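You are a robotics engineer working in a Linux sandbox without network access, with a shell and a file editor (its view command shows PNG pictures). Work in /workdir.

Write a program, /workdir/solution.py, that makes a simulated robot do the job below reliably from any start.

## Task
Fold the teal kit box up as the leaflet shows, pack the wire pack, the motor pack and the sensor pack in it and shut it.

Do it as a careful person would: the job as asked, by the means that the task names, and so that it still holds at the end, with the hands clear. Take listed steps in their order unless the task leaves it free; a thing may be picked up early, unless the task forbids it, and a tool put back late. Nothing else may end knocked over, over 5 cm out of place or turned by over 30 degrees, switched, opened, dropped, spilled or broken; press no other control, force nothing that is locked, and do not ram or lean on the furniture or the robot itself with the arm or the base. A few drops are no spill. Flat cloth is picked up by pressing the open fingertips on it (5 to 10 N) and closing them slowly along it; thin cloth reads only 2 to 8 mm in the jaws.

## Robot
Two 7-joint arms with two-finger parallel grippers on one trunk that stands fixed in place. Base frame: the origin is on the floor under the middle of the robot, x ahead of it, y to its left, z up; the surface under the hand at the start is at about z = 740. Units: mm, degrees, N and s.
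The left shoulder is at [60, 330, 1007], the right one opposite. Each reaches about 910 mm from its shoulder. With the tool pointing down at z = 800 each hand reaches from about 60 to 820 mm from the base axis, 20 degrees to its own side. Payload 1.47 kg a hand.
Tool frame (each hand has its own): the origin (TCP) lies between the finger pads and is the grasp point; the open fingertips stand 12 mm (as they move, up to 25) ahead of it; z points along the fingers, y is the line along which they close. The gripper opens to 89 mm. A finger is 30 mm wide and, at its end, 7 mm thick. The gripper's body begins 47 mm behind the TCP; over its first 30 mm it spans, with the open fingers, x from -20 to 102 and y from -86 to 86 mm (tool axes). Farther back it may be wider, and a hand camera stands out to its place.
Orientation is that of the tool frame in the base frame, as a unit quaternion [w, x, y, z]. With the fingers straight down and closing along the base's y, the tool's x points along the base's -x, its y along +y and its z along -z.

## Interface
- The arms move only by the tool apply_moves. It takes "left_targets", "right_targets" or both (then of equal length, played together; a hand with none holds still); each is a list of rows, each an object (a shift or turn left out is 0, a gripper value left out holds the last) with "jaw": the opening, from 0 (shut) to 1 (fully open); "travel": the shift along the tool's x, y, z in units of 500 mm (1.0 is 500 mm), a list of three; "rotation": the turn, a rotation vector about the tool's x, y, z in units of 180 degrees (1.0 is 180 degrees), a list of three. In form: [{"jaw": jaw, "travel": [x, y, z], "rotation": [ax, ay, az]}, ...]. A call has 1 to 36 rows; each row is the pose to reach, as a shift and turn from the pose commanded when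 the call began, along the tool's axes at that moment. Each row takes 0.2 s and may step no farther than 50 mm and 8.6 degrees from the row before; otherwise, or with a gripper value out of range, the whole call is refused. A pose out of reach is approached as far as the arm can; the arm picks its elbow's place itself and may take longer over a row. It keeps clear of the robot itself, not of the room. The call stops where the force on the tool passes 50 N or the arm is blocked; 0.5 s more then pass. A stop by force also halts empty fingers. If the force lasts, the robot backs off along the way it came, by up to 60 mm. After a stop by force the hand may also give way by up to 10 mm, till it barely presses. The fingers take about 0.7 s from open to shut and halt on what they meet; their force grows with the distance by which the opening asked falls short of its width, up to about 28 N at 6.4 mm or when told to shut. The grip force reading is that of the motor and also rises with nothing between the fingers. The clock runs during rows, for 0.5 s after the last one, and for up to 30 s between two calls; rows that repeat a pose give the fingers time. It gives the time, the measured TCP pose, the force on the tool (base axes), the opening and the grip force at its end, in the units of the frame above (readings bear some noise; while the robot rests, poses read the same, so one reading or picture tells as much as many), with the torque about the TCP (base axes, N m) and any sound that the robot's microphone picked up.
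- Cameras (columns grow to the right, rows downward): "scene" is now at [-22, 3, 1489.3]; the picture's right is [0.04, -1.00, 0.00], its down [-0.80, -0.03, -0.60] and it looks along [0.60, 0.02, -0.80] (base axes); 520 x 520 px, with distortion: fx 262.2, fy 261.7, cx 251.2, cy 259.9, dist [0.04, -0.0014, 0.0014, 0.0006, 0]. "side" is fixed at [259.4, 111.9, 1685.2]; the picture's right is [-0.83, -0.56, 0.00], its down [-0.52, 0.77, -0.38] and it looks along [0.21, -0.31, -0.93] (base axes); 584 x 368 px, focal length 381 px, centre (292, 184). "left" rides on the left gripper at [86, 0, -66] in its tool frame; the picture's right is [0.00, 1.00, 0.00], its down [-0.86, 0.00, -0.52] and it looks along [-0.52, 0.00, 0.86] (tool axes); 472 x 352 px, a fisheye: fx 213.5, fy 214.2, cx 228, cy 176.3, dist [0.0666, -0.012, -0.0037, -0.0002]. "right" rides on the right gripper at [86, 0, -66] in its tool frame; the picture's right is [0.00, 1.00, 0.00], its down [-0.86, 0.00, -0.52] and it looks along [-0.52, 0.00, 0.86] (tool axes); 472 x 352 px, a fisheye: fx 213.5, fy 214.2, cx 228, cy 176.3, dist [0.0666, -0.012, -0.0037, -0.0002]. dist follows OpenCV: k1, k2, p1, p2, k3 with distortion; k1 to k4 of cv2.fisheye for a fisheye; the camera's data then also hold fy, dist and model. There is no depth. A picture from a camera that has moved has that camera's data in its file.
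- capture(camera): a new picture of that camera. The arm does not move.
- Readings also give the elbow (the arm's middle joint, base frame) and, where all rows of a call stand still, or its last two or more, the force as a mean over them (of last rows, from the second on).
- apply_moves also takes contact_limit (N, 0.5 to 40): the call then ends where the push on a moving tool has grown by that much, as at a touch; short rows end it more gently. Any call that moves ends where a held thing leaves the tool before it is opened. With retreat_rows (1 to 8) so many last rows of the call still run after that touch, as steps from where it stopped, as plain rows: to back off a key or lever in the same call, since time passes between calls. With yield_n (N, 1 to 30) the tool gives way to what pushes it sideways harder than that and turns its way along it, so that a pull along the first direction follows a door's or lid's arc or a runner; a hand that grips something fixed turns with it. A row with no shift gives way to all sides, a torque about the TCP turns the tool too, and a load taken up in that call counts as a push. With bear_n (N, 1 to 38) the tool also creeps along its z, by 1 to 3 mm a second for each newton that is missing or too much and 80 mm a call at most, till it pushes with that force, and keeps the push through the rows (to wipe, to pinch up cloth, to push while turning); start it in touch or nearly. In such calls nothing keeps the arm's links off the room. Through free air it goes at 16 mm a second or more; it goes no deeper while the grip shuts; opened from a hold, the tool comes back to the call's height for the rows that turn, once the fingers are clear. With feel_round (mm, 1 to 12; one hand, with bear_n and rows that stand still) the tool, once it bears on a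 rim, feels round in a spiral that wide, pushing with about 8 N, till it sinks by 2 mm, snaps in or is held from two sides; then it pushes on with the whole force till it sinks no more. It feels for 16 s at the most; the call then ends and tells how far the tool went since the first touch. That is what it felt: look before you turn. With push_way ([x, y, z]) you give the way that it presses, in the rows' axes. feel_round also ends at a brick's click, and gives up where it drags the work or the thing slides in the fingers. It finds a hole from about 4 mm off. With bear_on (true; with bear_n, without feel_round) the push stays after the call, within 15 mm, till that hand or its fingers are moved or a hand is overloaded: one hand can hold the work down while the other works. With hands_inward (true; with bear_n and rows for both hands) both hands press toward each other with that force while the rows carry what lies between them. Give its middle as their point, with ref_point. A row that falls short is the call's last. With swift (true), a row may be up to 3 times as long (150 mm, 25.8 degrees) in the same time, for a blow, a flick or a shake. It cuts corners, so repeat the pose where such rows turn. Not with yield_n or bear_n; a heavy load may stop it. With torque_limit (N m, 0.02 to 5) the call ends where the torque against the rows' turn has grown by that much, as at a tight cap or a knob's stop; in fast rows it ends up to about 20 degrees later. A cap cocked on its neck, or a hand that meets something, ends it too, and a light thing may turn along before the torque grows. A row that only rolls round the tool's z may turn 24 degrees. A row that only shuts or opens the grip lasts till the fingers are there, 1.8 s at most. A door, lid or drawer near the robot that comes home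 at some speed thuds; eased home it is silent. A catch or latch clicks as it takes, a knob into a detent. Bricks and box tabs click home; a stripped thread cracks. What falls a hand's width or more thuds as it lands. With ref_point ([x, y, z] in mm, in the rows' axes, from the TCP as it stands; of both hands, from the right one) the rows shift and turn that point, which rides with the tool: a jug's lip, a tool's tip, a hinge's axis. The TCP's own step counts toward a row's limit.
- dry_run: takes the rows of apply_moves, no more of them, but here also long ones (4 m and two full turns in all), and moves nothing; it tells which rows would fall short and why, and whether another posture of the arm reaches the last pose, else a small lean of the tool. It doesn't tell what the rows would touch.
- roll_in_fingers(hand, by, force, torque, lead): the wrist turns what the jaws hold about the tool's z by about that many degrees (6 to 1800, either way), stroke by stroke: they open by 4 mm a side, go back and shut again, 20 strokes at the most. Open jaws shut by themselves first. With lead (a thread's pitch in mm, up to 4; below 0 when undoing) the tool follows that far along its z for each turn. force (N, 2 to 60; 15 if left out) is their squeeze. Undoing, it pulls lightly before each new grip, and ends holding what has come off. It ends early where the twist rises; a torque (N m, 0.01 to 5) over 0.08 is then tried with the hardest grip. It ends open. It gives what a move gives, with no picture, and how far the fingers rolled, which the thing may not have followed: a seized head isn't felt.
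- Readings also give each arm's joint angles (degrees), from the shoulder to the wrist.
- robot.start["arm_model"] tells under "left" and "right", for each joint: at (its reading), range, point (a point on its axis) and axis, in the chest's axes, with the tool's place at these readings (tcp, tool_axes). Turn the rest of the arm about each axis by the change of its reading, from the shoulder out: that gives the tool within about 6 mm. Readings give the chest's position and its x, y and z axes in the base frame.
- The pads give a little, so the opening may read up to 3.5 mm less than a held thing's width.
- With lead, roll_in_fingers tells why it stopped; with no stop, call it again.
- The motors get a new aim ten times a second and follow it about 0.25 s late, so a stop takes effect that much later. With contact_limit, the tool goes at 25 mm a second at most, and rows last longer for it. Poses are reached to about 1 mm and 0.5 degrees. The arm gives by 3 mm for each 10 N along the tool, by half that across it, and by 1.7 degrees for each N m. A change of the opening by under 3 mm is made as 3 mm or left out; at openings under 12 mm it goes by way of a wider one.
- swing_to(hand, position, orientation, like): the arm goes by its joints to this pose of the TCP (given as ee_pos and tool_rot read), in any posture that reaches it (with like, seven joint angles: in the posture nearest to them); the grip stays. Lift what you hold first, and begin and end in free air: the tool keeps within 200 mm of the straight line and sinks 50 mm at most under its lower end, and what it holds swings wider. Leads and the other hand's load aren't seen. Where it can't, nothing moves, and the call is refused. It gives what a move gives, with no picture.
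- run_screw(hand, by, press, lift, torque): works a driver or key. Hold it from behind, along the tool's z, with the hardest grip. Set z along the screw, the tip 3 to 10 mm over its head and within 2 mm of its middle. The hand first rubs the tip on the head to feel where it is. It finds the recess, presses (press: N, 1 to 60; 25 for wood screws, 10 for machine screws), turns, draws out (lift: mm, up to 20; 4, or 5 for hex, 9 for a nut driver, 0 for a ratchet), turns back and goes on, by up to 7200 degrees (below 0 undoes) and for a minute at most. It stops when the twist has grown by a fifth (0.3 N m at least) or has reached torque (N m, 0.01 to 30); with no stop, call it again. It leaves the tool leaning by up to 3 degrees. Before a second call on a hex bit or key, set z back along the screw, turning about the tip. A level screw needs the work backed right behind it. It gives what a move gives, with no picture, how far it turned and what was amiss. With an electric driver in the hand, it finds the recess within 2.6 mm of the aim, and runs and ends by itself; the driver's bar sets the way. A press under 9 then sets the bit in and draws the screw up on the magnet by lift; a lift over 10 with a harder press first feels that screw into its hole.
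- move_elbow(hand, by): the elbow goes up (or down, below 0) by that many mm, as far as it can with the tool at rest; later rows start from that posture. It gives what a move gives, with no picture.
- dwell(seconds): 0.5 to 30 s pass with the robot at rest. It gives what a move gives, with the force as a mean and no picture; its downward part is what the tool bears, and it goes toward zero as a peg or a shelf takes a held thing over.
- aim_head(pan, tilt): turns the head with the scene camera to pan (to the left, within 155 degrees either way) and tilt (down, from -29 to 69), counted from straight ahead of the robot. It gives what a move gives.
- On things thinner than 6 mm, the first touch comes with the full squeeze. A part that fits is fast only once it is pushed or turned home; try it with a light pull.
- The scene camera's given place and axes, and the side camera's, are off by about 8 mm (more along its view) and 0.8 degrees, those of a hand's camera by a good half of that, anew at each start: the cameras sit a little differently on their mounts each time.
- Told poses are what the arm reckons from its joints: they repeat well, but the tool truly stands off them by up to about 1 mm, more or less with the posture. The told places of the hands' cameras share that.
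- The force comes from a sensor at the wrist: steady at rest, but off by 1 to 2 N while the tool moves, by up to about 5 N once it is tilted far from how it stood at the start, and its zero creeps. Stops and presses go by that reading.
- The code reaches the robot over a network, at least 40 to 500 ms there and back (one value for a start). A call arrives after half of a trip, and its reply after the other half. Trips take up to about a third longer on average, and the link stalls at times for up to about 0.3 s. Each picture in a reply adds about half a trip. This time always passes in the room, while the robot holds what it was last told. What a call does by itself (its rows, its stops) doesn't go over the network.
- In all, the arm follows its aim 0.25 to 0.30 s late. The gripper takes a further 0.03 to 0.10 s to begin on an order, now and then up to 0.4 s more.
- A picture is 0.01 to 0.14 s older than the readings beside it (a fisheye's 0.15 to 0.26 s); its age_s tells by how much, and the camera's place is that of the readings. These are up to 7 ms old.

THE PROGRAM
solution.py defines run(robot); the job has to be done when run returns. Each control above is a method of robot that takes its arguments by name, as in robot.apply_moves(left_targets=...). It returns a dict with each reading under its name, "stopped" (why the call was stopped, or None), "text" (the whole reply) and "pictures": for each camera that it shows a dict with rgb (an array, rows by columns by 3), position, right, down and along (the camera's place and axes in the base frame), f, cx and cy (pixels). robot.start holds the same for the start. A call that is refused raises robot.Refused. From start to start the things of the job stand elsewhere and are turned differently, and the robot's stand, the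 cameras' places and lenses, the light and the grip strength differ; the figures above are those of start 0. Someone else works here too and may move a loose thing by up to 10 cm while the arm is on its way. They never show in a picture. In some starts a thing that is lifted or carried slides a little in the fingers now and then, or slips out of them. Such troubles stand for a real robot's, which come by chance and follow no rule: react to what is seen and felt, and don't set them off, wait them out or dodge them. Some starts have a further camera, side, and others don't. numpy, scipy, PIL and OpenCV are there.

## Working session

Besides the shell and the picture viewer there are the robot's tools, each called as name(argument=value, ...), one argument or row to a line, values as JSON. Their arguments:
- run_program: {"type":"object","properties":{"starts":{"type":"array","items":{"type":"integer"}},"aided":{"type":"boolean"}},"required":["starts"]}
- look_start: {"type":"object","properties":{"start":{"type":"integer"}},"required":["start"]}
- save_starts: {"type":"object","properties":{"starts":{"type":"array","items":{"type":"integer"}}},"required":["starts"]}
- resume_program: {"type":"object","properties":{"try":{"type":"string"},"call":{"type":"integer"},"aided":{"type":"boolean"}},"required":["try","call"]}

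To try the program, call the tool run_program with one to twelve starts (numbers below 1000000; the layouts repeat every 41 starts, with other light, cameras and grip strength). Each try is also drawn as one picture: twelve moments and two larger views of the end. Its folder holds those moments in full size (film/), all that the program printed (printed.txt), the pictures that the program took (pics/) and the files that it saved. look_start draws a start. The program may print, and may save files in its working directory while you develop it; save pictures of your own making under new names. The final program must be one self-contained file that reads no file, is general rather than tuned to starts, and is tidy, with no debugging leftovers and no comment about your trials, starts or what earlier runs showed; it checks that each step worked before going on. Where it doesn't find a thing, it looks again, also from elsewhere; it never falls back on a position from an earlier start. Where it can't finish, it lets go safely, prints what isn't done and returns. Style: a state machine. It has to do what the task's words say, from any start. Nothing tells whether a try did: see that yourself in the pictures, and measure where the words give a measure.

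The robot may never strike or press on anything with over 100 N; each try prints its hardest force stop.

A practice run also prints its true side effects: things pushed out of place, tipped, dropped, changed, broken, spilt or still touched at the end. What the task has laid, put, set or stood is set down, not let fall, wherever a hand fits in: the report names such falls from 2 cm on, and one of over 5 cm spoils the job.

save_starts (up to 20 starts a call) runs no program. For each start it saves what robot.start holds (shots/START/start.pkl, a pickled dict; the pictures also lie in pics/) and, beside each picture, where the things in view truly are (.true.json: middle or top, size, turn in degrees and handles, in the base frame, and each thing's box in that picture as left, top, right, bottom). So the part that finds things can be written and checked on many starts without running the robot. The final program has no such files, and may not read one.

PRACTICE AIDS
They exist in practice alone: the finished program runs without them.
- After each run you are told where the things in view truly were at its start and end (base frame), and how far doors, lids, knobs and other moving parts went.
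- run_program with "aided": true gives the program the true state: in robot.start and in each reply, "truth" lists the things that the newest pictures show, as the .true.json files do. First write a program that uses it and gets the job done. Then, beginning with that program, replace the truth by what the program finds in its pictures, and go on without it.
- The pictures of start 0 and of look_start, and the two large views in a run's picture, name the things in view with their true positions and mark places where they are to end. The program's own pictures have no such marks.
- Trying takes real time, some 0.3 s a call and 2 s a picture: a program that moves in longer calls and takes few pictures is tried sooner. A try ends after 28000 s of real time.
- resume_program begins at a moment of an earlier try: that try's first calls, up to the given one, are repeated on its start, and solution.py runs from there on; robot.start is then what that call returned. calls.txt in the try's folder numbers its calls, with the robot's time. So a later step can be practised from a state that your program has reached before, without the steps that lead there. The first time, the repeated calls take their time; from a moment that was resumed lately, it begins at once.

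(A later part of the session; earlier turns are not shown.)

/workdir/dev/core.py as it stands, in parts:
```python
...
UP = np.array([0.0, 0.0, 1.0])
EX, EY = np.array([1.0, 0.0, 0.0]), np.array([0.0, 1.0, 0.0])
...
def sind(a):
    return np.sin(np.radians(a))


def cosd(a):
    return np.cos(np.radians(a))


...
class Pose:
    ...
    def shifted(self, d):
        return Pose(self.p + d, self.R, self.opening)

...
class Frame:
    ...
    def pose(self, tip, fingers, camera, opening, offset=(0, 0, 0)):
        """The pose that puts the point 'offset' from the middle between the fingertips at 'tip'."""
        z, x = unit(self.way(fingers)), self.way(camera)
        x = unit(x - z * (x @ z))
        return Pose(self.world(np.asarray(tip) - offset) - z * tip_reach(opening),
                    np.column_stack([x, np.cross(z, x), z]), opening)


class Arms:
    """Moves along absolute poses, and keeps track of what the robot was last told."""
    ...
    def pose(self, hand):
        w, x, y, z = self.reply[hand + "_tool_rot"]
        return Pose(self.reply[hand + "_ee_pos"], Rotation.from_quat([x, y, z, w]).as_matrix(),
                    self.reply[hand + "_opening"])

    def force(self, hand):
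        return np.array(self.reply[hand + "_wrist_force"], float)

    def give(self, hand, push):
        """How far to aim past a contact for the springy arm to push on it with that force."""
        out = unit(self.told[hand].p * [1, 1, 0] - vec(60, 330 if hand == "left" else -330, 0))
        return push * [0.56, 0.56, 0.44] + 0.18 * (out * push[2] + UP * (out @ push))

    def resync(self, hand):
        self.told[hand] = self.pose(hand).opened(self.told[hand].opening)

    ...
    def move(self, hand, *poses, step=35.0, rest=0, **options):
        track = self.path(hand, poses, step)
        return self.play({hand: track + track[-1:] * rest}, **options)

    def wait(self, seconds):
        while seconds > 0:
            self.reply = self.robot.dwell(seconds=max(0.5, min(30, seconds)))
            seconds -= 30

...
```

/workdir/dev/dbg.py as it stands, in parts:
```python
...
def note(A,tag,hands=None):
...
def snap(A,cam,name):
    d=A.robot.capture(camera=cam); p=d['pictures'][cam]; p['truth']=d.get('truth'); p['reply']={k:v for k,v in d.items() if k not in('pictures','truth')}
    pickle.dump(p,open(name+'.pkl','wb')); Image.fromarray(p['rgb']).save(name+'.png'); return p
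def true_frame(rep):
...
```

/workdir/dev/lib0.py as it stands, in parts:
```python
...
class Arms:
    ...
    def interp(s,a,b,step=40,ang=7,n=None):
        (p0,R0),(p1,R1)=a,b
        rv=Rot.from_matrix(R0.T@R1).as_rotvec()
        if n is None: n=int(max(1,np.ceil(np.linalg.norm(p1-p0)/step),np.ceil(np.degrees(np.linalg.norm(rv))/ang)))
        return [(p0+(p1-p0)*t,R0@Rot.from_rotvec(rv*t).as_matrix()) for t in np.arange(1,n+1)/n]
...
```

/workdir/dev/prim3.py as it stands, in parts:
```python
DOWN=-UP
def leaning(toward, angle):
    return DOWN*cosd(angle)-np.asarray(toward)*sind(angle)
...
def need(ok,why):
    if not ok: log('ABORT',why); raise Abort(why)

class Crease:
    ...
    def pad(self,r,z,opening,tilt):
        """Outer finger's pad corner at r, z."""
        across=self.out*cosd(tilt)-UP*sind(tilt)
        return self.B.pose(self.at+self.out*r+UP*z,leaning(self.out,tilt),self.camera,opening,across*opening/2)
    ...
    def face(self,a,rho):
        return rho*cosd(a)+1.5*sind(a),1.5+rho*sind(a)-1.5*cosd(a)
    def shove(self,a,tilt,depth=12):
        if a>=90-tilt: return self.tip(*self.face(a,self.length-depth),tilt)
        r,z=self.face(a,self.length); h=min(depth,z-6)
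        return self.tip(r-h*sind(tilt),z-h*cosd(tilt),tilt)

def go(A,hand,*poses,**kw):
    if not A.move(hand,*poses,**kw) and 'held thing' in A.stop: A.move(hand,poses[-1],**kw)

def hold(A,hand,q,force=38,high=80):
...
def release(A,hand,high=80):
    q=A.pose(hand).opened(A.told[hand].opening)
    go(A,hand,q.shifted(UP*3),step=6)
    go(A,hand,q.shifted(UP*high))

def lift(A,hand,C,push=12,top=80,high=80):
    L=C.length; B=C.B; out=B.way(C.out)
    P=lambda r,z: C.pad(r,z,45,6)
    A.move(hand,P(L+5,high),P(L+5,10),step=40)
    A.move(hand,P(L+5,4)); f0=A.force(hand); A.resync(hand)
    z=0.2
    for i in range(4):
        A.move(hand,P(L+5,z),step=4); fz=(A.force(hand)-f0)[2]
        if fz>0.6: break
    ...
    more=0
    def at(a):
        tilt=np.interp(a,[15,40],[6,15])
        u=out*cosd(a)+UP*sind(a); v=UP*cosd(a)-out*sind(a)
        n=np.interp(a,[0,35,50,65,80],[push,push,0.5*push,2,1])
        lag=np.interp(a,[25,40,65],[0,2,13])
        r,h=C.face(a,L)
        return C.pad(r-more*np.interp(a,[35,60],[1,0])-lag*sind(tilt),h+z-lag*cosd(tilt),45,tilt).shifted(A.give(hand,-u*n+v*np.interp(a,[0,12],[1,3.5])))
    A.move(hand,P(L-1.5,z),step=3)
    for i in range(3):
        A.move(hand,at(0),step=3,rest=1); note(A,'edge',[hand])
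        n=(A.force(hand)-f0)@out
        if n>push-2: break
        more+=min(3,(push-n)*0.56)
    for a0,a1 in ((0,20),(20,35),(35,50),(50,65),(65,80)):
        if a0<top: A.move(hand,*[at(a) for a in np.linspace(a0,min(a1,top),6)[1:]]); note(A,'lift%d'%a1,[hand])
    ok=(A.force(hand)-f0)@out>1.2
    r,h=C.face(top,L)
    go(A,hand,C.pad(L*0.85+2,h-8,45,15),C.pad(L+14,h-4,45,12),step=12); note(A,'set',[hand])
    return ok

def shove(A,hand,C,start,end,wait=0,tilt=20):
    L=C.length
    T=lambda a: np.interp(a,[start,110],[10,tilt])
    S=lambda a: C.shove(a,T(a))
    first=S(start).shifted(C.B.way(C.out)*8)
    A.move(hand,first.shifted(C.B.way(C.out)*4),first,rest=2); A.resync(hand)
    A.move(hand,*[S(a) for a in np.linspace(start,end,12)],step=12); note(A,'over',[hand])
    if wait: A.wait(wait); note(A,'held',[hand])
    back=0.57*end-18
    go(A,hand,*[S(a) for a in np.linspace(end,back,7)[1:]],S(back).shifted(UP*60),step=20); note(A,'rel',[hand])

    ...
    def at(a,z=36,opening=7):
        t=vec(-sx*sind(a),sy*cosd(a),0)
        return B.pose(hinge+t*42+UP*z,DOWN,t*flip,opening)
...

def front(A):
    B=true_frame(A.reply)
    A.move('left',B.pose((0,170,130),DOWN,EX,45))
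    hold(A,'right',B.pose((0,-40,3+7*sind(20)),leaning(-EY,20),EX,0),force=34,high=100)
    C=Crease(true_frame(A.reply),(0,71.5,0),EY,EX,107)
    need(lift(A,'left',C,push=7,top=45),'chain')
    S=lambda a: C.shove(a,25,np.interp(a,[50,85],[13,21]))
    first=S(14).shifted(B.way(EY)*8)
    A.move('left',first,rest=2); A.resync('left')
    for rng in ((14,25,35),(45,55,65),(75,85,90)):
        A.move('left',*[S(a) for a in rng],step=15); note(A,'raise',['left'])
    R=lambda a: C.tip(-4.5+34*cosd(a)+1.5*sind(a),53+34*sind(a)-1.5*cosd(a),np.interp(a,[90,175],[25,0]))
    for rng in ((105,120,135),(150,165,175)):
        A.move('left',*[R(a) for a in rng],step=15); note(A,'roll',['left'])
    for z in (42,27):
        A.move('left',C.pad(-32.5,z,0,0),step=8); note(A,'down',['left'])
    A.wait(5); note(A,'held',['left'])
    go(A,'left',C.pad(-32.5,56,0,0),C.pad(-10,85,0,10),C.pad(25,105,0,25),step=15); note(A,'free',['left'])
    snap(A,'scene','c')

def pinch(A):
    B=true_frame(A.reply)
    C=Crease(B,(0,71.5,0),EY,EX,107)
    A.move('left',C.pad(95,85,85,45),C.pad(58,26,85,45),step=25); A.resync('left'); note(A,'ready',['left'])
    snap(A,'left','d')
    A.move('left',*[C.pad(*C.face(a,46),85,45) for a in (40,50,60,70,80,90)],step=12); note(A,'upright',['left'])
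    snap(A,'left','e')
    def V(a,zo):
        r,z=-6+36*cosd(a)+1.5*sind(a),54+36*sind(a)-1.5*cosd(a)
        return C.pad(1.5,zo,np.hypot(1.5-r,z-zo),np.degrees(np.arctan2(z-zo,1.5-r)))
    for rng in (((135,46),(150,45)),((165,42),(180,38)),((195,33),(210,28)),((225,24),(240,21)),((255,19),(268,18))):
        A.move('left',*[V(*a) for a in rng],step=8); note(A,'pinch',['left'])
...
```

run_program(
  starts=[22,39],
  aided=true,
)

```text
start 22: the program ran to its end; ended at 286 s after 133 calls; force stops 1, the hardest at 60 N; side effects: starter box front is still touched; starter box roll is still touched; starter box inner is still touched; picture: runs/021_start22/film.png
truly, at the start (base frame, mm): teal kit box middle [400.0, -81.0, 741.0], turned -177.0 degrees; wire pack middle [312.0, 132.0, 749.0], turned -173.0 degrees; teal kit box inside top [400.0, -83.0, 743.0], turned -177.0 degrees; motor pack middle [325.0, 207.0, 751.0], turned -143.0 degrees; sensor pack middle [463.0, 208.0, 749.0], turned 122.0 degrees; teal kit box back wall middle [405.0, -179.0, 741.0], turned to -0.0 degrees (shut 90.0, open 0.0); teal kit box left back ear middle [517.0, -173.0, 741.0], turned to 0.0 degrees (shut 90.0, open 0.0); teal kit box left side middle [512.0, -76.0, 741.0], turned to -0.0 degrees (shut 90.0, open 0.0); box leaflet middle [683.0, -178.0, 873.0], turned -90.0 degrees; teal kit box lid middle [409.0, -271.0, 741.0], turned to -0.0 degrees (shut 90.0, open 0.0); teal kit box front wall middle [395.0, 16.0, 741.0], turned to -0.0 degrees (shut 90.0, open 0.0); teal kit box left lid wing middle [511.0, -269.0, 741.0], turned to 0.0 degrees (shut 90.0, open 0.0); teal kit box right back ear middle [293.0, -184.0, 741.0], turned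 to 0.0 degrees (shut 90.0, open 0.0); teal kit box right side middle [288.0, -87.0, 741.0], turned to -0.0 degrees (shut 90.0, open 0.0); teal kit box left front ear middle [507.0, 21.0, 741.0], turned to -0.0 degrees (shut 90.0, open 0.0); teal kit box wall top middle [394.0, 45.0, 741.0], turned to -0.0 degrees (shut 90.0, open 0.0)
truly, at the end (base frame, mm): teal kit box middle [403.0, -60.0, 795.0], turned -177.0 degrees; wire pack middle [312.0, 132.0, 749.0], turned -173.0 degrees; teal kit box inside top [403.0, -62.0, 795.0], turned -177.0 degrees; motor pack middle [325.0, 207.0, 751.0], turned -143.0 degrees; sensor pack middle [463.0, 208.0, 749.0], turned 122.0 degrees; teal kit box inner wall middle [401.0, -19.0, 874.0], turned to 103.4 degrees (shut 90.0, open 0.0); teal kit box wall top middle [399.0, 5.0, 883.0], turned to 15.2 degrees (shut 90.0, open 0.0); teal kit box front wall middle [399.0, 4.0, 854.0], turned to 59.9 degrees (shut 90.0, open 0.0); teal kit box left front ear middle [458.0, -8.0, 850.0], turned to 88.8 degrees (shut 90.0, open 0.0); teal kit box right front ear middle [343.0, -15.0, 850.0], turned to 88.8 degrees (shut 90.0, open 0.0); teal kit box left back ear middle [466.0, -131.0, 785.0], turned to 85.1 degrees (shut 90.0, open 0.0); teal kit box right back ear middle [349.0, -138.0, 785.0], turned to 84.9 degrees (shut 90.0, open 0.0); teal kit box back wall middle [408.0, -148.0, 757.0], turned to 17.6 degrees (shut 90.0, open 0.0); teal kit box left side middle [491.0, -67.0, 817.0], turned to 88.5 degrees (shut 90.0, open 0.0); teal kit box right side middle [317.0, -77.0, 817.0], turned to 88.5 degrees (shut 90.0, open 0.0); teal kit box lid middle [414.0, -239.0, 748.0], turned to 6.5 degrees (shut 90.0, open 0.0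)
truly, parts that move: teal kit box back wall turns from 90 (shut) to 0 (open) degrees: -0 at the start, -1.3 to 26.5 on the way, 17.6 at the end; teal kit box left back ear turns from 90 (shut) to 0 (open) degrees: 0 at the start, 0 to 152.1 on the way, 85.1 at the end; teal kit box left side turns from 90 (shut) to 0 (open) degrees: -0 at the start, -0 to 132 on the way, 88.5 at the end; teal kit box lid turns from 90 (shut) to 0 (open) degrees: -0 at the start, -0.1 to 8.9 on the way, 6.5 at the end; teal kit box front wall turns from 90 (shut) to 0 (open) degrees: -0 at the start, -0 to 95.3 on the way, 59.9 at the end; teal kit box left lid wing turns from 90 (shut) to 0 (open) degrees: 0 at the start, 0 to 0.1 on the way, 0.1 at the end; teal kit box right back ear turns from 90 (shut) to 0 (open) degrees: 0 at the start, 0 to 151.8 on the way, 84.9 at the end; teal kit box right side turns from 90 (shut) to 0 (open) degrees: -0 at the start, -0 to 130.7 on the way, 88.5 at the end

start 39: the program ran to its end; ended at 249 s after 108 calls; force stops 0; side effects: starter box is still touched; picture: runs/021_start39/film.png
truly, at the start (base frame, mm): teal kit box middle [399.0, -75.0, 741.0], turned 175.0 degrees; wire pack middle [346.0, 294.0, 749.0], turned -11.0 degrees; teal kit box inside top [399.0, -77.0, 743.0], turned 175.0 degrees; motor pack middle [376.0, 188.0, 751.0], turned 136.0 degrees; sensor pack middle [465.0, 246.0, 749.0], turned -94.0 degrees; ceiling light key middle [789.0, 150.0, 1100.0], slid to -0.0 (shut 0.0, open 2.0); teal kit box back wall middle [391.0, -172.0, 741.0], turned to -0.0 degrees (shut 90.0, open 0.0); teal kit box left back ear middle [503.0, -181.0, 741.0], turned to 0.0 degrees (shut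 90.0, open 0.0); teal kit box left side middle [511.0, -85.0, 741.0], turned to -0.0 degrees (shut 90.0, open 0.0); box leaflet middle [684.0, -129.0, 873.0], turned -92.0 degrees; teal kit box lid middle [383.0, -264.0, 741.0], turned to -0.0 degrees (shut 90.0, open 0.0); teal kit box left lid wing middle [484.0, -276.0, 741.0], turned to 0.0 degrees (shut 90.0, open 0.0); door lever middle [822.0, 561.0, 1021.0], turned to -0.0 degrees (shut 0.0, open 40.0); teal kit box front wall middle [407.0, 22.0, 741.0], turned to -0.0 degrees (shut 90.0, open 0.0); teal kit box left front ear middle [519.0, 12.0, 741.0], turned to -0.0 degrees (shut 90.0, open 0.0); teal kit box right back ear middle [279.0, -162.0, 741.0], turned to 0.0 degrees (shut 90.0, open 0.0)
truly, at the end (base frame, mm): teal kit box middle [401.0, -74.0, 741.0], turned 176.0 degrees; wire pack middle [346.0, 294.0, 749.0], turned -11.0 degrees; teal kit box inside top [401.0, -76.0, 743.0], turned 176.0 degrees; motor pack middle [376.0, 188.0, 751.0], turned 136.0 degrees; sensor pack middle [465.0, 246.0, 749.0], turned -94.0 degrees; teal kit box back wall middle [394.0, -171.0, 741.0], turned to 0.2 degrees (shut 90.0, open 0.0); teal kit box right back ear middle [331.0, -140.0, 773.0], turned to 85.7 degrees (shut 90.0, open 0.0); teal kit box left back ear middle [459.0, -149.0, 772.0], turned to 86.0 degrees (shut 90.0, open 0.0); teal kit box inner wall middle [413.0, 80.0, 743.0], turned to 0.6 degrees (shut 90.0, open 0.0); teal kit box right side middle [309.0, -67.0, 766.0], turned to 76.4 degrees (shut 90.0, open 0.0); teal kit box left side middle [493.0, -81.0, 767.0], turned to 78.5 degrees (shut 90.0, open 0.0); teal kit box wall top middle [411.0, 51.0, 742.0], turned to 0.4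 degrees (shut 90.0, open 0.0); teal kit box front wall middle [409.0, 23.0, 742.0], turned to 0.4 degrees (shut 90.0, open 0.0); teal kit box right front ear middle [343.0, 0.0, 773.0], turned to 86.5 degrees (shut 90.0, open 0.0); teal kit box left front ear middle [470.0, -8.0, 772.0], turned to 83.1 degrees (shut 90.0, open 0.0); teal kit box lid middle [387.0, -263.0, 742.0], turned to -0.1 degrees (shut 90.0, open 0.0)
truly, parts that move: ceiling light key slides from 0 (shut) to 2 (open) mm: -0 at the start, -0 to -0 on the way, -0 at the end; teal kit box back wall turns from 90 (shut) to 0 (open) degrees: -0 at the start, -5.7 to 0.2 on the way, 0.2 at the end; teal kit box left back ear turns from 90 (shut) to 0 (open) degrees: 0 at the start, -0.1 to 152.3 on the way, 86 at the end; teal kit box left side turns from 90 (shut) to 0 (open) degrees: -0 at the start, -0 to 133.3 on the way, 78.5 at the end; teal kit box lid turns from 90 (shut) to 0 (open) degrees: -0 at the start, -0.1 to 4.5 on the way, -0.1 at the end; teal kit box left lid wing turns from 90 (shut) to 0 (open) degrees: 0 at the start, 0 to 0.1 on the way, 0.1 at the end; door lever turns from 0 (shut) to 40 (open) degrees: -0 at the start, -0 to -0 on the way, -0 at the end; teal kit box front wall turns from 90 (shut) to 0 (open) degrees: -0 at the start, -0 to 13.1 on the way, 0.4 at the end
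```

```bash
/workdir/L
```

```text
/workdir/runs/021_start22
20s hold2 | L(60.9 0.0 2.9) F(-0.4 -0.6 34.0) o0 | box(400 -82 741) y3
25s table z2.0 | R(-119.1 0.3 2.8) F(-2.3 0.3 5.4) o46 | box(400 -82 741) y3
27s edge | R(-113.4 -1.2 3.1) F(-11.9 -0.3 0.3) o47 | box(400 -82 741) y3
29s lift20 | R(-109.9 -1.2 21.3) F(-10.5 -0.5 0.0) o47 | box(401 -82 741) y3 RS=20
30s lift35 | R(-104.5 -1.3 33.3) F(-12.3 0.6 3.2) o47 | box(401 -82 741) y3 RS=33
33s lift50 | R(-98.7 -0.8 40.3) F(-16.6 -3.4 10.4) o48 | box(401 -82 741) y3 RS=42
34s lift65 | R(-90.3 0.5 44.8) F(-25.5 -7.0 23.8) o50 | box(404 -81 741) y3 RS=49
36s lift80 | R(-68.9 -0.2 47.0) F(-3.5 -0.2 4.8) o46 | box(404 -80 741) y3 RS=87
38s set | R(-127.5 -0.1 51.6) F(0.4 -0.3 -0.1) o45 | box(404 -80 741) y3 RS=42
42s over | R(-65.4 0.3 27.3) F(-1.8 -1.3 3.2) o0 | box(404 -80 741) y3 RS=130
53s held | R(-65.5 0.4 27.4) F(-1.4 -0.5 2.5) o0 | box(404 -80 741) y3 RS=131
56s rel | R(-116.9 -0.1 90.8) F(-0.0 -0.1 -0.2) o0 | box(404 -80 741) y3 RS=77
68s hold2 | L(-62.0 1.1 2.7) F(-0.9 0.9 36.3) o0 | box(403 -80 741) y3 RS=77
74s table z-0.5 | R(119.7 -0.5 2.8) F(-0.5 -0.3 1.7) o44 | box(403 -80 741) y3 RS=77
77s edge | R(113.9 -0.9 3.7) F(9.2 0.5 -0.2) o46 | box(403 -80 741) y3 LS=1 RS=77
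78s edge | R(113.5 -1.0 3.9) F(11.1 0.6 -0.1) o47 | box(403 -80 741) y3 LS=2 RS=77
79s lift20 | R(109.8 -1.1 20.6) F(10.4 0.8 -0.2) o46 | box(403 -81 741) y3 LS=20 RS=77
81s lift35 | R(104.4 -1.6 33.6) F(10.2 0.5 2.3) o46 | box(403 -81 741) y3 LS=33 RS=77
83s lift50 | R(99.3 -1.7 40.8) F(9.7 -1.1 3.5) o46 | box(403 -81 741) y3 LS=43 RS=77
84s lift65 | R(92.6 -1.4 46.6) F(11.5 -2.0 8.8) o47 | box(402 -81 741) y3 LS=53 RS=77
86s lift80 | R(79.4 -1.2 53.8) F(9.1 -1.8 13.7) o46 | box(402 -81 741) y3 LS=70 RS=77
88s set | R(129.4 0.1 52.3) F(0.1 -0.1 0.1) o44 | box(402 -81 741) y3 LS=32 RS=77
92s over | R(66.8 1.0 27.8) F(2.1 -1.0 2.7) o0 | box(402 -81 741) y3 LS=132 RS=77
118s held | R(66.7 1.2 27.6) F(2.1 -0.7 2.4) o0 | box(402 -81 741) y3 LS=132 RS=77
120s rel | R(117.1 0.5 91.4) F(0.3 -0.0 -0.6) o0 | box(402 -81 741) y3 LS=78 RS=77
134s hold2 | L(44.7 128.9 2.5) F(-0.9 0.9 22.3) o79 | box(402 -80 741) y3 LS=78
138s ear start | R(-90.7 -108.9 35.9) F(-0.4 -0.2 -0.5) o8 | box(402 -80 742) y3 LS=78 RS=80 RBE=5
140s ear | R(-63.1 -98.9 36.1) F(-0.7 -0.2 -0.2) o8 | box(402 -80 742) y3 LS=78 RS=88 RBE=37
143s ear | R(-48.9 -60.1 35.7) F(0.2 -0.5 0.1) o8 | box(402 -80 742) y3 LS=78 RS=86 RBE=99
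146s ear | R(-69.8 -28.7 35.4) F(1.8 2.9 -0.4) o6 | box(404 -82 742) y4 LS=78 RS=79 RBE=152
153s ear done | R(-48.8 -76.1 100.7) F(0.3 -0.0 -0.2) o20 | box(401 -81 742) y2 LS=78 RS=77 RBE=86
158s ear start | R(91.0 -109.3 36.6) F(0.8 0.1 -0.1) o8 | box(401 -81 742) y3 LS=80 LBE=3 RBE=86
160s ear | R(63.9 -100.0 36.7) F(1.2 -0.1 -0.5) o8 | box(401 -81 742) y3 LS=87 LBE=36 RBE=86
163s ear | R(49.4 -60.5 36.2) F(-0.0 -0.7 0.1) o8 | box(401 -81 742) y3 LS=84 LBE=98 RBE=86
166s ear | R(69.6 -28.2 33.9) F(-0.5 4.1 -0.3) o5 | box(401 -81 742) y2 LS=82 RS=77 LBE=152 RBE=86
173s ear done | R(49.2 -76.6 100.7) F(0.0 0.3 -0.1) o20 | box(404 -82 742) y3 LS=79 LBE=86 RBE=86
   ! stopped in row 4 (left hand): the held thing left the tool; the commanded pose is now the measured one
184s hold1 | R(-1.1 -189.7 2.5) F(-1.4 -0.0 22.6) o79 | box(404 -83 741) y3 LBE=86 RBE=86
189s ear start | L(-90.9 110.0 36.2) F(-0.7 0.0 -0.3) o7 | box(404 -83 742) y3 RS=80 RFE=4 RBE=86
191s ear | L(-63.4 100.2 35.8) F(-0.7 0.2 -0.1) o7 | box(404 -83 742) y3 RS=87 RFE=36 RBE=86
194s ear | L(-49.4 61.0 36.3) F(0.0 0.5 -0.1) o7 | box(404 -83 742) y3 RS=84 RFE=98 RBE=86
197s ear | L(-70.9 30.3 35.7) F(-0.2 -1.2 -0.2) o8 | box(404 -83 742) y3 BW=-1 LID=1 RS=77 RFE=148 LBE=86 RBE=86
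203s ear done | L(-49.4 76.8 99.9) F(-0.2 -0.4 -0.3) o20 | box(404 -83 742) y3 FW=1 RS=78 RFE=82 LBE=86 RBE=86
210s ear start | L(91.2 109.8 36.4) F(0.5 -0.4 -0.3) o7 | box(404 -83 742) y3 FW=1 LS=81 LFE=3 RBE=86
211s ear | L(64.2 100.1 36.5) F(1.1 -0.3 -0.2) o7 | box(404 -83 742) y3 FW=1 LS=88 LFE=36 RFE=82
214s ear | L(49.8 60.4 36.2) F(0.2 0.2 0.0) o7 | box(404 -83 742) y3 FW=1 LS=86 LFE=99 RFE=82
217s ear | L(70.9 30.4 36.2) F(0.1 -1.8 0.0) o8 | box(404 -83 742) y3 FW=1 LS=78 LFE=147 LBE=86 RBE=86
224s ear done | L(49.7 77.2 100.3) F(-0.2 -0.3 -0.4) o20 | box(404 -83 742) y3 FW=1 BW=-1 LS=78 LFE=82 LBE=86 RBE=86
   ! stopped in row 3 (right hand): the held thing left the tool; the commanded pose is now the measured one
235s hold1 | R(-1.3 -40.5 2.9) F(-2.3 1.0 31.3) o0 | box(404 -83 741) y3 FW=1 LS=78 RS=78 LFE=82 RFE=82 LBE=86 RBE=86
238s table z0.4 | L(0.7 160.4 3.3) F(-0.3 -0.3 1.5) o45 | box(404 -83 741) y3 FW=1 LS=78 RS=78 LFE=82 RFE=82 LBE=86 RBE=86
241s edge | L(0.4 155.5 3.0) F(-0.1 5.7 0.8) o46 | box(404 -83 741) y3 FW=1 LS=78 RS=78 LFE=82 RFE=82 LBE=86 RBE=86
242s lift20 | L(0.3 147.9 40.3) F(-0.5 3.6 0.0) o45 | box(404 -83 741) y3 IW=8 WT=9 FW=13 LS=78 RS=78 LFE=82 RFE=82 LBE=86 RBE=86
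244s lift35 | L(-0.2 135.2 65.9) F(0.1 2.8 0.1) o45 | box(404 -83 741) y3 IW=9 WT=11 FW=26 LS=78 RS=78 LFE=82 RFE=82 LBE=86 RBE=86
246s lift50 | L(-0.2 123.4 79.1) F(0.1 2.9 0.7) o45 | box(404 -83 741) y3 IW=10 WT=11 FW=36 LS=78 RS=78 LFE=82 RFE=82 LBE=86 RBE=86
247s set | L(0.3 170.6 76.6) F(-0.0 -0.5 -0.1) o45 | box(404 -83 741) y3 FW=11 LS=78 RS=78 LFE=82 RFE=82 LBE=86 RBE=86
250s raise | L(0.6 165.1 48.0) F(-1.8 8.5 4.5) o0 | box(404 -83 741) y3 IW=8 WT=9 FW=23 LS=78 RS=78 LFE=82 RFE=82 LBE=86 RBE=86
252s raise | L(1.4 118.8 82.0) F(-1.1 3.9 4.4) o0 | box(404 -83 741) y3 IW=14 WT=27 FW=44 LS=78 RS=78 LFE=82 RFE=82 LBE=86 RBE=86
254s raise | L(1.0 80.3 85.3) F(0.8 1.3 1.9) o0 | box(404 -83 741) y3 IW=9 WT=32 FW=71 LS=77 RS=77 LFE=84 RFE=84 LBE=86 RBE=86
255s roll | L(0.9 51.3 77.4) F(-0.5 1.6 2.0) o0 | box(404 -83 741) y3 IW=8 WT=32 FW=93 LS=77 RS=77 LFE=103 RFE=103 LBE=86 RBE=86
256s roll | L(1.5 40.5 63.7) F(-3.0 5.8 11.0) o0 | box(404 -83 741) y3 IW=14 WT=55 FW=95 LS=78 RS=78 LFE=116 RFE=119 LBE=86 RBE=86
257s down | L(1.5 39.7 60.7) F(-11.1 17.2 37.1) o0 | box(404 -83 741) y3 IW=28 WT=48 FW=95 LS=79 RS=78 LFE=117 RFE=121 LBE=86 RBE=86
   ! stopped in row 2 (left hand): the force on the tool passed its limit at 60 N (the readings are from after the stop); the commanded pose is now the measured one
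258s down | L(2.5 39.3 62.5) F(-1.9 2.5 5.9) o0 | box(405 -84 741) y3 IW=23 WT=51 FW=94 LS=79 RS=78 LFE=115 RFE=117 LBE=86 RBE=86
264s held | L(2.6 39.2 62.2) F(-1.1 2.4 5.4) o0 | box(405 -84 741) y3 IW=23 WT=52 FW=94 LS=79 RS=78 LFE=116 RFE=117 LBE=86 RBE=86
266s free | L(0.7 96.5 102.3) F(0.1 -0.4 -0.1) o0 | box(405 -84 741) y3 IW=11 WT=27 FW=53 LS=79 RS=78 LFE=82 RFE=82 LBE=86 RBE=86
268s ready | L(0.1 99.1 52.8) F(0.0 0.1 0.5) o85 | box(405 -84 741) y3 IW=11 WT=27 FW=53 LS=79 RS=78 LFE=82 RFE=82 LBE=86 RBE=86
271s upright | L(0.3 43.8 78.1) F(0.5 2.2 1.2) o85 | box(405 -84 741) y3 IW=11 WT=26 FW=87 LS=77 RS=76 LFE=90 RFE=90 LBE=86 RBE=86
273s pinch | L(0.4 52.4 68.1) F(-3.4 1.7 14.0) o56 | box(405 -86 741) y3 IW=20 WT=33 FW=84 LS=77 RS=76 LFE=88 RFE=88 LBE=86 RBE=86
274s pinch | L(0.7 48.4 60.9) F(-4.4 1.8 21.7) o56 | box(405 -86 741) y3 IW=27 WT=41 FW=85 LS=78 RS=78 LFE=92 RFE=92 LBE=86 RBE=86
275s pinch | L(0.8 50.9 43.0) F(-2.3 1.5 14.1) o54 | box(405 -86 741) y3 IW=64 WT=34 FW=80 LS=80 RS=80 LFE=87 RFE=87 LBE=86 RBE=86
277s pinch | L(1.1 51.7 36.9) F(-2.4 -5.0 16.4) o50 | box(405 -86 741) y3 IW=92 WT=14 FW=81 LS=82 RS=82 LFE=88 RFE=88 LBE=86 RBE=86
278s pinch | L(1.0 61.4 26.5) F(1.2 -6.4 6.3) o48 | box(405 -77 741) y3 IW=104 WT=16 FW=84 LS=85 RS=85 LFE=89 RFE=89 LBE=86 RBE=86
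280s squeezed | L(1.0 61.7 24.8) F(1.5 -6.2 4.6) o47 | box(405 -77 741) y3 IW=105 WT=16 FW=84 LS=85 RS=85 LFE=89 RFE=89 LBE=86 RBE=86
282s opened | L(0.5 63.0 23.1) F(-0.0 -5.9 2.9) o46 | box(404 -76 741) y3 IW=109 WT=14 FW=85 LS=86 RS=86 LFE=89 RFE=89 LBE=86 RBE=86
284s done | L(-1.7 66.4 109.0) F(0.1 -5.9 -8.3) o48 | box(401 -56 786) y3 TILT33 IW=97 WT=19 FW=57 BW=26 LID=7 LS=87 RS=87 LFE=85 RFE=85 LBE=85 RBE=85
/workdir/runs/021_start39
21s hold3 | L(61.7 1.0 2.1) F(-0.2 1.5 36.0) o0 | box(399 -75 741) y-5
25s table z1.3 | R(-119.5 -0.1 3.2) F(-1.2 -1.2 3.7) o45 | box(399 -75 741) y-5
28s edge | R(-113.2 -1.0 3.1) F(-11.3 0.4 0.4) o47 | box(399 -75 741) y-5
30s lift20 | R(-109.9 -1.3 21.0) F(-9.8 0.8 -0.3) o47 | box(400 -76 741) y-5 RS=20
31s lift35 | R(-105.0 -1.3 32.8) F(-11.9 0.2 2.5) o47 | box(400 -76 741) y-5 RS=32
34s lift50 | R(-99.7 -1.1 39.7) F(-16.4 -2.7 9.3) o48 | box(400 -76 741) y-5 RS=40
35s lift65 | R(-91.6 0.6 43.5) F(-26.1 -7.0 22.1) o50 | box(403 -75 741) y-5 RS=47
37s lift80 | R(-70.1 -0.0 47.2) F(-1.5 0.5 1.7) o46 | box(403 -75 741) y-5 RS=89
40s set | R(-127.7 -0.4 51.2) F(0.2 0.0 0.1) o45 | box(403 -75 741) y-5 RS=42
44s over | R(-66.1 1.0 27.1) F(-1.6 -0.7 2.9) o0 | box(403 -75 741) y-5 RS=129
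55s held | R(-66.4 0.5 27.0) F(-2.1 1.1 2.3) o0 | box(403 -75 741) y-5 RS=129
57s rel | R(-116.9 -0.1 91.3) F(0.0 -0.2 -0.2) o0 | box(403 -75 741) y-5 RS=76
71s hold2 | L(-62.7 1.0 2.0) F(-2.0 0.5 36.2) o0 | box(402 -74 741) y-5 RS=76
75s table z0.6 | R(120.2 0.2 3.3) F(-1.1 -0.5 2.2) o45 | box(402 -74 741) y-5 RS=76
78s edge | R(113.4 -0.3 3.9) F(7.8 0.1 0.4) o47 | box(402 -74 741) y-5 LS=1 RS=76
79s edge | R(113.0 -0.6 5.2) F(9.6 0.5 0.2) o47 | box(402 -74 741) y-5 LS=3 RS=76
80s edge | R(112.7 -0.7 5.5) F(11.1 0.7 0.7) o47 | box(402 -74 741) y-5 LS=3 RS=76
81s lift20 | R(109.1 -0.9 22.4) F(9.8 -0.9 0.8) o47 | box(402 -74 741) y-5 LS=22 RS=76
83s lift35 | R(103.5 -0.8 35.0) F(10.3 -0.4 2.6) o47 | box(401 -74 741) y-5 LS=35 RS=76
85s lift50 | R(98.6 -0.9 41.6) F(8.5 -1.4 3.5) o47 | box(401 -74 741) y-5 LS=44 RS=76
86s lift65 | R(91.4 -0.8 47.8) F(10.0 -1.7 8.2) o47 | box(401 -74 741) y-5 LS=55 RS=76
88s lift80 | R(78.8 -0.9 54.4) F(7.9 -3.2 13.0) o47 | box(401 -74 741) y-5 LS=71 RS=76
90s set | R(128.8 -0.4 52.1) F(-0.1 0.3 0.2) o45 | box(401 -74 741) y-5 LS=33 RS=76
95s over | R(66.8 0.6 28.0) F(2.0 0.9 2.9) o0 | box(401 -74 741) y-5 LS=132 RS=76
120s held | R(66.1 -0.0 27.3) F(1.1 1.1 3.1) o0 | box(401 -75 741) y-5 LS=133 RS=76
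123s rel | R(116.8 -0.3 91.7) F(-0.3 0.1 0.2) o0 | box(401 -75 741) y-5 LS=79 RS=76
136s hold2 | L(44.1 128.9 2.3) F(0.2 1.3 21.6) o80 | box(401 -74 741) y-5 LS=79
140s ear start | R(-90.7 -110.1 36.8) F(-0.7 0.1 0.0) o8 | box(401 -74 742) y-5 LS=79 RS=79 RBE=4
142s ear | R(-64.1 -99.5 36.2) F(-1.1 0.0 0.2) o8 | box(401 -74 742) y-5 LS=79 RS=87 RBE=35
145s ear | R(-48.9 -60.3 37.1) F(-0.4 -0.5 0.4) o8 | box(401 -74 742) y-5 LS=79 RS=84 RBE=98
148s ear | R(-71.0 -29.8 35.6) F(0.7 3.3 0.2) o5 | box(403 -75 742) y-4 LS=79 RS=79 RBE=152
155s ear done | R(-49.6 -77.2 101.0) F(-0.4 0.3 0.0) o20 | box(400 -74 742) y-5 LS=79 RS=76 RBE=86
160s ear start | R(91.3 -110.1 36.1) F(0.3 -0.1 0.0) o8 | box(400 -74 742) y-5 LS=80 LBE=4 RBE=86
162s ear | R(64.5 -101.0 36.0) F(0.4 -0.5 0.4) o8 | box(400 -74 742) y-5 LS=88 LBE=35 RBE=86
166s ear | R(49.8 -60.8 35.3) F(-0.3 -0.4 0.3) o8 | box(400 -74 742) y-5 LS=86 LBE=98 RBE=86
169s ear | R(70.0 -29.7 34.2) F(-0.8 3.5 0.2) o4 | box(400 -75 742) y-6 LS=84 RS=76 LBE=152 RBE=86
176s ear done | R(50.2 -76.7 100.4) F(-0.3 0.3 -0.1) o20 | box(402 -76 742) y-5 LS=79 LBE=86 RBE=86
   ! stopped in row 3 (left hand): the held thing left the tool; the commanded pose is now the measured one
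185s hold1 | R(-0.9 -189.9 2.6) F(-1.3 -0.8 23.2) o80 | box(402 -75 742) y-5 LBE=86 RBE=86
191s ear start | L(-91.2 109.7 35.6) F(-0.5 -0.1 -0.5) o8 | box(402 -75 742) y-5 RS=79 RFE=4 RBE=86
193s ear | L(-63.8 100.0 35.5) F(-0.5 0.5 -0.5) o8 | box(402 -75 742) y-5 RS=87 RFE=36 RBE=86
196s ear | L(-49.0 60.6 35.9) F(-0.2 0.4 -0.2) o8 | box(402 -75 742) y-5 RS=84 RFE=98 RBE=86
199s ear | L(-71.4 29.0 35.8) F(0.7 -3.5 -0.2) o5 | box(403 -75 744) y-5 TILT1 BW=-6 LID=4 RS=81 RFE=153 LBE=86 RBE=86
206s ear done | L(-49.7 76.6 100.3) F(-0.0 0.1 -0.3) o20 | box(401 -74 742) y-4 RS=76 RFE=87 LBE=86 RBE=86
211s ear start | L(90.8 109.4 36.0) F(0.6 -0.4 -0.3) o6 | box(401 -74 742) y-4 LS=82 LFE=3 LBE=86
213s ear | L(63.9 99.8 36.2) F(0.4 0.9 0.2) o6 | box(401 -74 742) y-4 LS=88 LFE=36 RFE=87
216s ear | L(48.8 60.1 36.6) F(-0.1 0.4 0.0) o6 | box(401 -74 742) y-4 LS=86 LFE=99 RFE=87
219s ear | L(71.0 29.8 36.0) F(0.1 -1.1 -0.2) o7 | box(401 -74 742) y-4 LS=80 LFE=148 LBE=86 RBE=86
226s ear done | L(49.1 76.4 100.4) F(0.2 -0.2 0.0) o20 | box(401 -74 742) y-4 LS=78 LFE=83 LBE=86 RBE=86
   ! stopped in row 3 (right hand): the held thing left the tool; the commanded pose is now the measured one
237s hold1 | R(-1.0 -40.4 3.0) F(-3.3 -1.8 32.4) o0 | box(401 -74 741) y-4 LS=78 RS=76 LFE=83 RFE=86 LBE=86 RBE=86
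240s table z0.2 | L(0.4 161.3 2.9) F(0.7 0.2 0.8) o45 | box(401 -74 741) y-4 LS=78 RS=76 LFE=83 RFE=86 LBE=86 RBE=86
243s edge | L(0.8 155.0 4.0) F(1.1 6.0 0.0) o46 | box(401 -74 741) y-4 FW=1 LS=78 RS=76 LFE=83 RFE=86 LBE=86 RBE=86
244s lift20 | L(0.8 147.7 40.6) F(0.9 3.5 -0.3) o45 | box(401 -74 741) y-4 IW=8 WT=8 FW=13 LS=78 RS=76 LFE=83 RFE=86 LBE=86 RBE=86
246s lift35 | L(0.7 134.3 66.1) F(1.0 0.1 0.0) o45 | box(401 -74 741) y-4 LS=78 RS=76 LFE=83 RFE=86 LBE=86 RBE=86
248s lift50 | L(0.6 122.5 78.1) F(1.0 0.5 0.2) o45 | box(401 -74 741) y-4 LS=78 RS=76 LFE=83 RFE=86 LBE=86 RBE=86
249s set | L(0.2 170.9 77.2) F(0.9 0.1 0.3) o45 | box(401 -74 741) y-4 LS=78 RS=76 LFE=83 RFE=86 LBE=86 RBE=86
ABORT chain
```

```bash
cd /workdir; grep -h -E "[LR]S=1(3[6-9]|[4-9][0-9])" runs/*/log.txt runs/*/printed.txt 2>/dev/null | cut -c1-220 | head -20; grep -l -E "[LR]S=1(3[6-9]|[4-9][0-9])" runs/*/log.txt runs/*/printed.txt; grep -h -E "side.{0,12}1(3[6-9]|[4-9][0-9])" runs/*/printed.txt | cut -c1-300 | head
```

```text
160 | L p(29.4 48.4 25.9) F(0.4 3.2 25.4) o0 R p(-58.5 -39.8 46.3) F(-11.5 -3.3 19.8) o0 | box[414, -181, 741] y180.0 t0 RS=147 RBE=-26 RFE=-26
175 | L p(29.5 48.3 25.9) F(-0.2 3.8 25.9) o0 R p(-54.2 -39.9 37.9) F(-11.8 -4.8 26.5) o0 | box[414, -182, 741] y180.0 t0 RBE=-77 RS=161 RFE=-77
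press | L p(30.4 49.1 27.4) F(-0.8 2.2 2.4) o0 R p(-52.1 -39.2 39.9) F(-2.5 -1.5 9.6) o0 | box[416, -181, 741] y180.0 t0 RBE=-73 RS=159 RFE=-73
167s ear | L(-39.3 72.2 27.4) F(-5.2 4.6 4.2) o0 | box(456 -63 741) y5 IW=1 RS=136 RFE=-3 LBE=1 RBE=-2
runs/011_start0/log.txt
runs/017_start22/log.txt
```

```bash
cd /workdir/runs/021_start22; ls . film; python3 -c "
from PIL import Image
import numpy as np
a=[Image.open(n+'.png').convert('RGB') for n in 'def']
c=Image.open('c.png').crop((170,170,350,305)).resize((472,352),Image.BICUBIC)
im=np.vstack([np.hstack([np.array(c),np.array(a[0])]),np.hstack([np.array(a[1]),np.array(a[2])])])
Image.fromarray(im).save('/workdir/v/a.png')"
```

```text
.:
c.pkl
c.png
calls.txt
d.pkl
d.png
e.pkl
e.png
f.pkl
f.png
film
film.png
log.txt
pics
printed.txt
solution.py

film:
00_0s.png
01_17s.png
02_34s.png
03_58s.png
04_77s.png
05_118s.png
06_132s.png
07_158s.png
08_189s.png
09_224s.png
10_264s.png
11_286s.png
```

View /workdir/v/a.png

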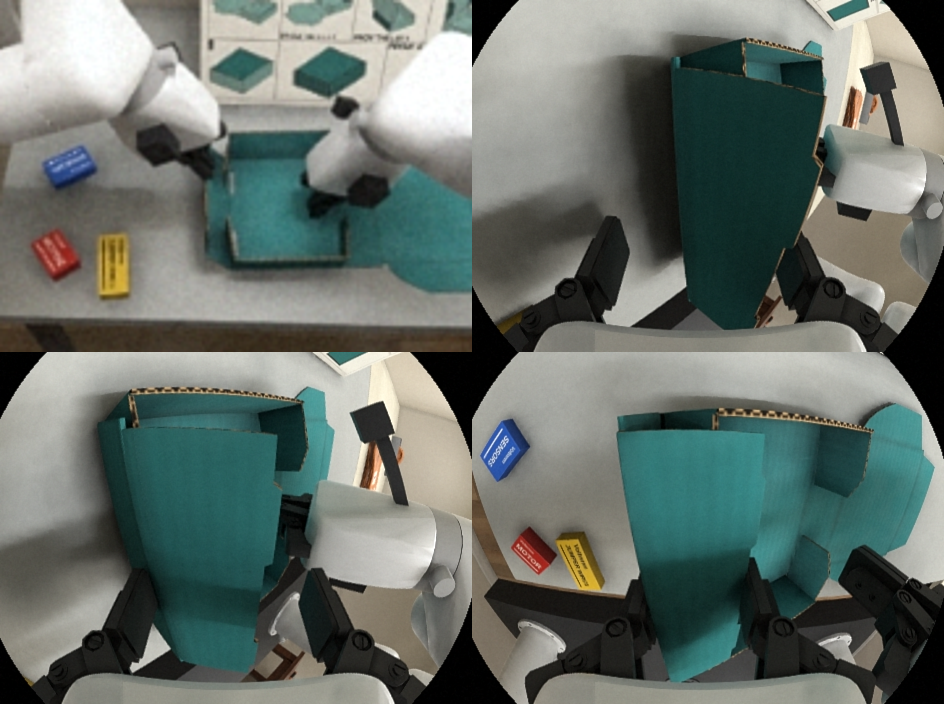

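```bash
cd /workdir; grep -n -B6 -A8 "RS=147" runs/011_start0/log.txt | cut -c1-200
```

```text
2-held | L p(29.5 48.6 25.9) F(0.8 2.8 24.1) o0 R p(-67.4 -39.9 56.4) F(-1.1 -0.7 1.3) o0 | box[414, -181, 741] y179.0 t0 RS=131
3-   rel | L p(29.5 48.5 25.9) F(0.6 3.0 24.3) o0 R p(-135.1 -40.4 84.4) F(0.4 0.1 0.1) o0 | box[414, -181, 741] y179.0 t0 RS=77
4-134 | L p(29.5 48.5 25.9) F(0.6 3.3 24.5) o0 R p(-67.4 -40.2 56.3) F(-1.7 -0.8 1.2) o0 | box[414, -181, 741] y179.0 t0 RS=131
5-   rel | L p(29.5 48.5 25.9) F(0.9 3.1 24.1) o0 R p(-135.0 -40.4 85.3) F(0.2 0.6 0.3) o0 | box[414, -181, 741] y179.0 t0 RS=77
6-134 | L p(29.4 48.4 25.9) F(0.4 3.0 24.4) o0 R p(-67.0 -40.3 56.0) F(-1.2 -0.6 1.5) o0 | box[414, -181, 741] y179.0 t0 RS=132
7-   rel | L p(29.4 48.4 25.9) F(0.6 2.9 24.3) o0 R p(-134.8 -40.6 84.6) F(0.1 -0.1 0.3) o0 | box[414, -181, 741] y179.0 t0 RS=77
8:160 | L p(29.4 48.4 25.9) F(0.4 3.2 25.4) o0 R p(-58.5 -39.8 46.3) F(-11.5 -3.3 19.8) o0 | box[414, -181, 741] y180.0 t0 RS=147 RBE=-26 RFE=-26
9-   rel | L p(29.5 48.3 25.9) F(0.1 4.1 26.0) o0 R p(-135.1 -40.4 84.5) F(0.1 0.2 0.2) o0 | box[414, -181, 741] y180.0 t0 RS=81 RBE=-12 RFE=-12
10-175 | L p(29.5 48.3 25.9) F(-0.2 3.8 25.9) o0 R p(-54.2 -39.9 37.9) F(-11.8 -4.8 26.5) o0 | box[414, -182, 741] y180.0 t0 RBE=-77 RS=161 RFE=-77
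11-STOP stopped in row 5 (right hand): the force on the tool passed its limit 
12-press | L p(30.4 49.1 27.4) F(-0.8 2.2 2.4) o0 R p(-52.1 -39.2 39.9) F(-2.5 -1.5 9.6) o0 | box[416, -181, 741] y180.0 t0 RBE=-73 RS=159 RFE=-73
13-   rel | L p(31.2 48.2 27.0) F(0.3 1.5 3.4) o0 R p(-136.0 -40.5 81.6) F(0.6 0.3 0.4) o0 | box[417, -182, 741] y180.0 t0 RBE=-39 RS=90 RFE=-39
14-rev 60 | L p(27.9 45.8 29.2) F(-4.1 0.1 6.8) o0 R p(-95.9 -39.9 61.6) F(4.8 0.7 5.7) o0 | box[406, -184, 744] y178.0 t1 RS=69 RBE=-29 RFE=-35
15-   rel | L p(29.8 47.3 27.0) F(-0.9 -0.3 3.1) o0 R p(-70.9 -40.6 95.7) F(0.3 0.2 0.1) o0 | box[407, -184, 741] y178.0 t0 RS=80 RBE=-30 RFE=-35
16-rev 30 | L p(28.3 46.4 29.0) F(-4.9 0.5 7.3) o0 R p(-112.2 -40.8 46.7) F(3.2 -1.6 5.5) o0 | box[393, -185, 743] y179.0 t1 RS=54 RBE=-24 BW=1 RFE=-20 LBE=1
```

```bash
cd /workdir; awk '$2>222 && $2<240' runs/021_start22/calls.txt; cd dev; python3 - <<'E'
s=open('prim3.py').read()
a=s.index("    def at(a):\n        tilt=np.interp"); b=s.index("    A.move(hand,P(L-1.5,z),step=3)")
s=s[:a]+'''    def at(a):
        u=out*cosd(a)+UP*sind(a); v=UP*cosd(a)-out*sind(a)
        r,h=C.face(a,L-more)
        return C.pad(r-z*sind(a),h+z*cosd(a),45,6).shifted(A.give(hand,-u*push+v*np.interp(a,[0,12],[1,3.3])))
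'''+s[b:]
a=s.index("    for a0,a1 in ((0,20)"); b=s.index("def shove(A")
s=s[:a]+'''    for a0,a1 in ((0,20),(20,40),(40,60),(60,80)):
        if a0<top: A.move(hand,*[at(a) for a in np.linspace(a0,min(a1,top),6)[1:]]); note(A,'lift%d'%min(a1,top),[hand])
    ok=np.linalg.norm(A.force(hand)-f0)>3
    A.wait(wait)
    back=0.5*top
    A.move(hand,*[at(a) for a in np.linspace(top,back,4)[1:]])
    r,h=C.face(back,L)
    go(A,hand,C.pad(L+14,h+4,45,6),step=12); note(A,'set',[hand])
    return ok

'''+s[b:]
s=s.replace("def lift(A,hand,C,push=12,top=80,high=80):","def lift(A,hand,C,push=12,top=72,high=80,wait=0):")
s=s.replace("def shove(A,hand,C,start,end,wait=0,tilt=20):","def shove(A,hand,C,start,end,wait=0,tilt=20,tilt0=12):").replace("[start,110],[10,tilt]","[start,110],[tilt0,tilt]")
s=s.replace("    A.move(hand,*[S(a) for a in np.linspace(start,end,12)],step=12); note(A,'over',[hand])","    for part in np.array_split(np.linspace(start,end,12),4):\n        A.move(hand,*[S(a) for a in part],step=12); note(A,'over%d'%part[-1],[hand])")
a=s.index("def front(A)")
s=s[:a]+'''def front(A):
    B=true_frame(A.reply)
    A.move('left',B.pose((0,170,130),DOWN,EX,45))
    hold(A,'right',B.pose((0,-40,3+7*sind(20)),leaning(-EY,20),EX,0),force=36,high=100)
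    C=Crease(true_frame(A.reply),(0,124.5,0),EY,EX,54)
    need(lift(A,'left',C,push=12,top=80,wait=2),'inner')
    C=Crease(true_frame(A.reply),(0,124.5,2),EY,EX,52)
    shove(A,'left',C,24,158,6,tilt=0,tilt0=0)

def pinch(A):
    B=true_frame(A.reply)
    C=Crease(B,(0,71.5,0),EY,EX,107)
    A.move('left',C.pad(75,70,85,25),C.pad(68,8,85,25),step=25); A.resync('left'); note(A,'ready',['left'])
    A.move('left',C.pad(62,4,85,25),C.pad(52,4,85,25),step=4); note(A,'edge',['left'])
    snap(A,'left','d')
    for rng in ((8,16,24),(32,40,48),(56,66,76)):
        A.move('left',*[C.pad(*C.face(a,np.interp(a,[0,50],[50,44])),85,np.interp(a,[10,60],[25,45])) for a in rng],step=8); note(A,'raise',['left'])
    snap(A,'left','e')
    def V(a,fw,rho):
        ro,zo=C.face(fw,rho); r0,z0=51*cosd(fw)-6,3+51*sind(fw)
        r,z=r0+34*cosd(a)+1.5*sind(a),z0+34*sind(a)-1.5*cosd(a)
        return C.pad(ro,zo,np.hypot(ro-r,z-zo),np.degrees(np.arctan2(z-zo,ro-r)))
    for rng in (((150,76,44),(165,76,43)),((180,77,41),(192,79,38)),((204,82,34),(216,85,30)),((228,88,26),(240,90,22)),((255,90,20),(268,90,19))):
        A.move('left',*[V(*a) for a in rng],step=8); note(A,'pinch',['left'])
    A.move('left',C.pad(-3.5,19,0,0),rest=3); note(A,'squeezed',['left'])
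    snap(A,'left','f')
    A.move('left',C.pad(21.5,19,50,0),rest=2); note(A,'opened',['left'])
    go(A,'left',C.pad(21.5,110,50,0)); note(A,'done',['left'])
    release(A,'right',100)
    snap(A,'left','g')
'''
open('prim3.py','w').write(s)
E
cat > e12.py <<'E'
def run(robot):
    A=Arms(robot); B=true_frame(A.reply)
    try:
        front(A); pinch(A)
    except Abort: pass
E
cat core.py dbg.py prim3.py e12.py > ../solution.py; python3 -m py_compile ../solution.py
```

```text
90 223.8 s apply_moves
91 225.2 s apply_moves
92 226.0 s apply_moves
93 227.4 s apply_moves
94 229.1 s apply_moves
95 231.1 s apply_moves
96 232.2 s apply_moves
97 234.0 s apply_moves
98 235.3 s apply_moves
99 236.7 s apply_moves
100 237.5 s apply_moves
101 238.4 s apply_moves
102 239.6 s apply_moves
```

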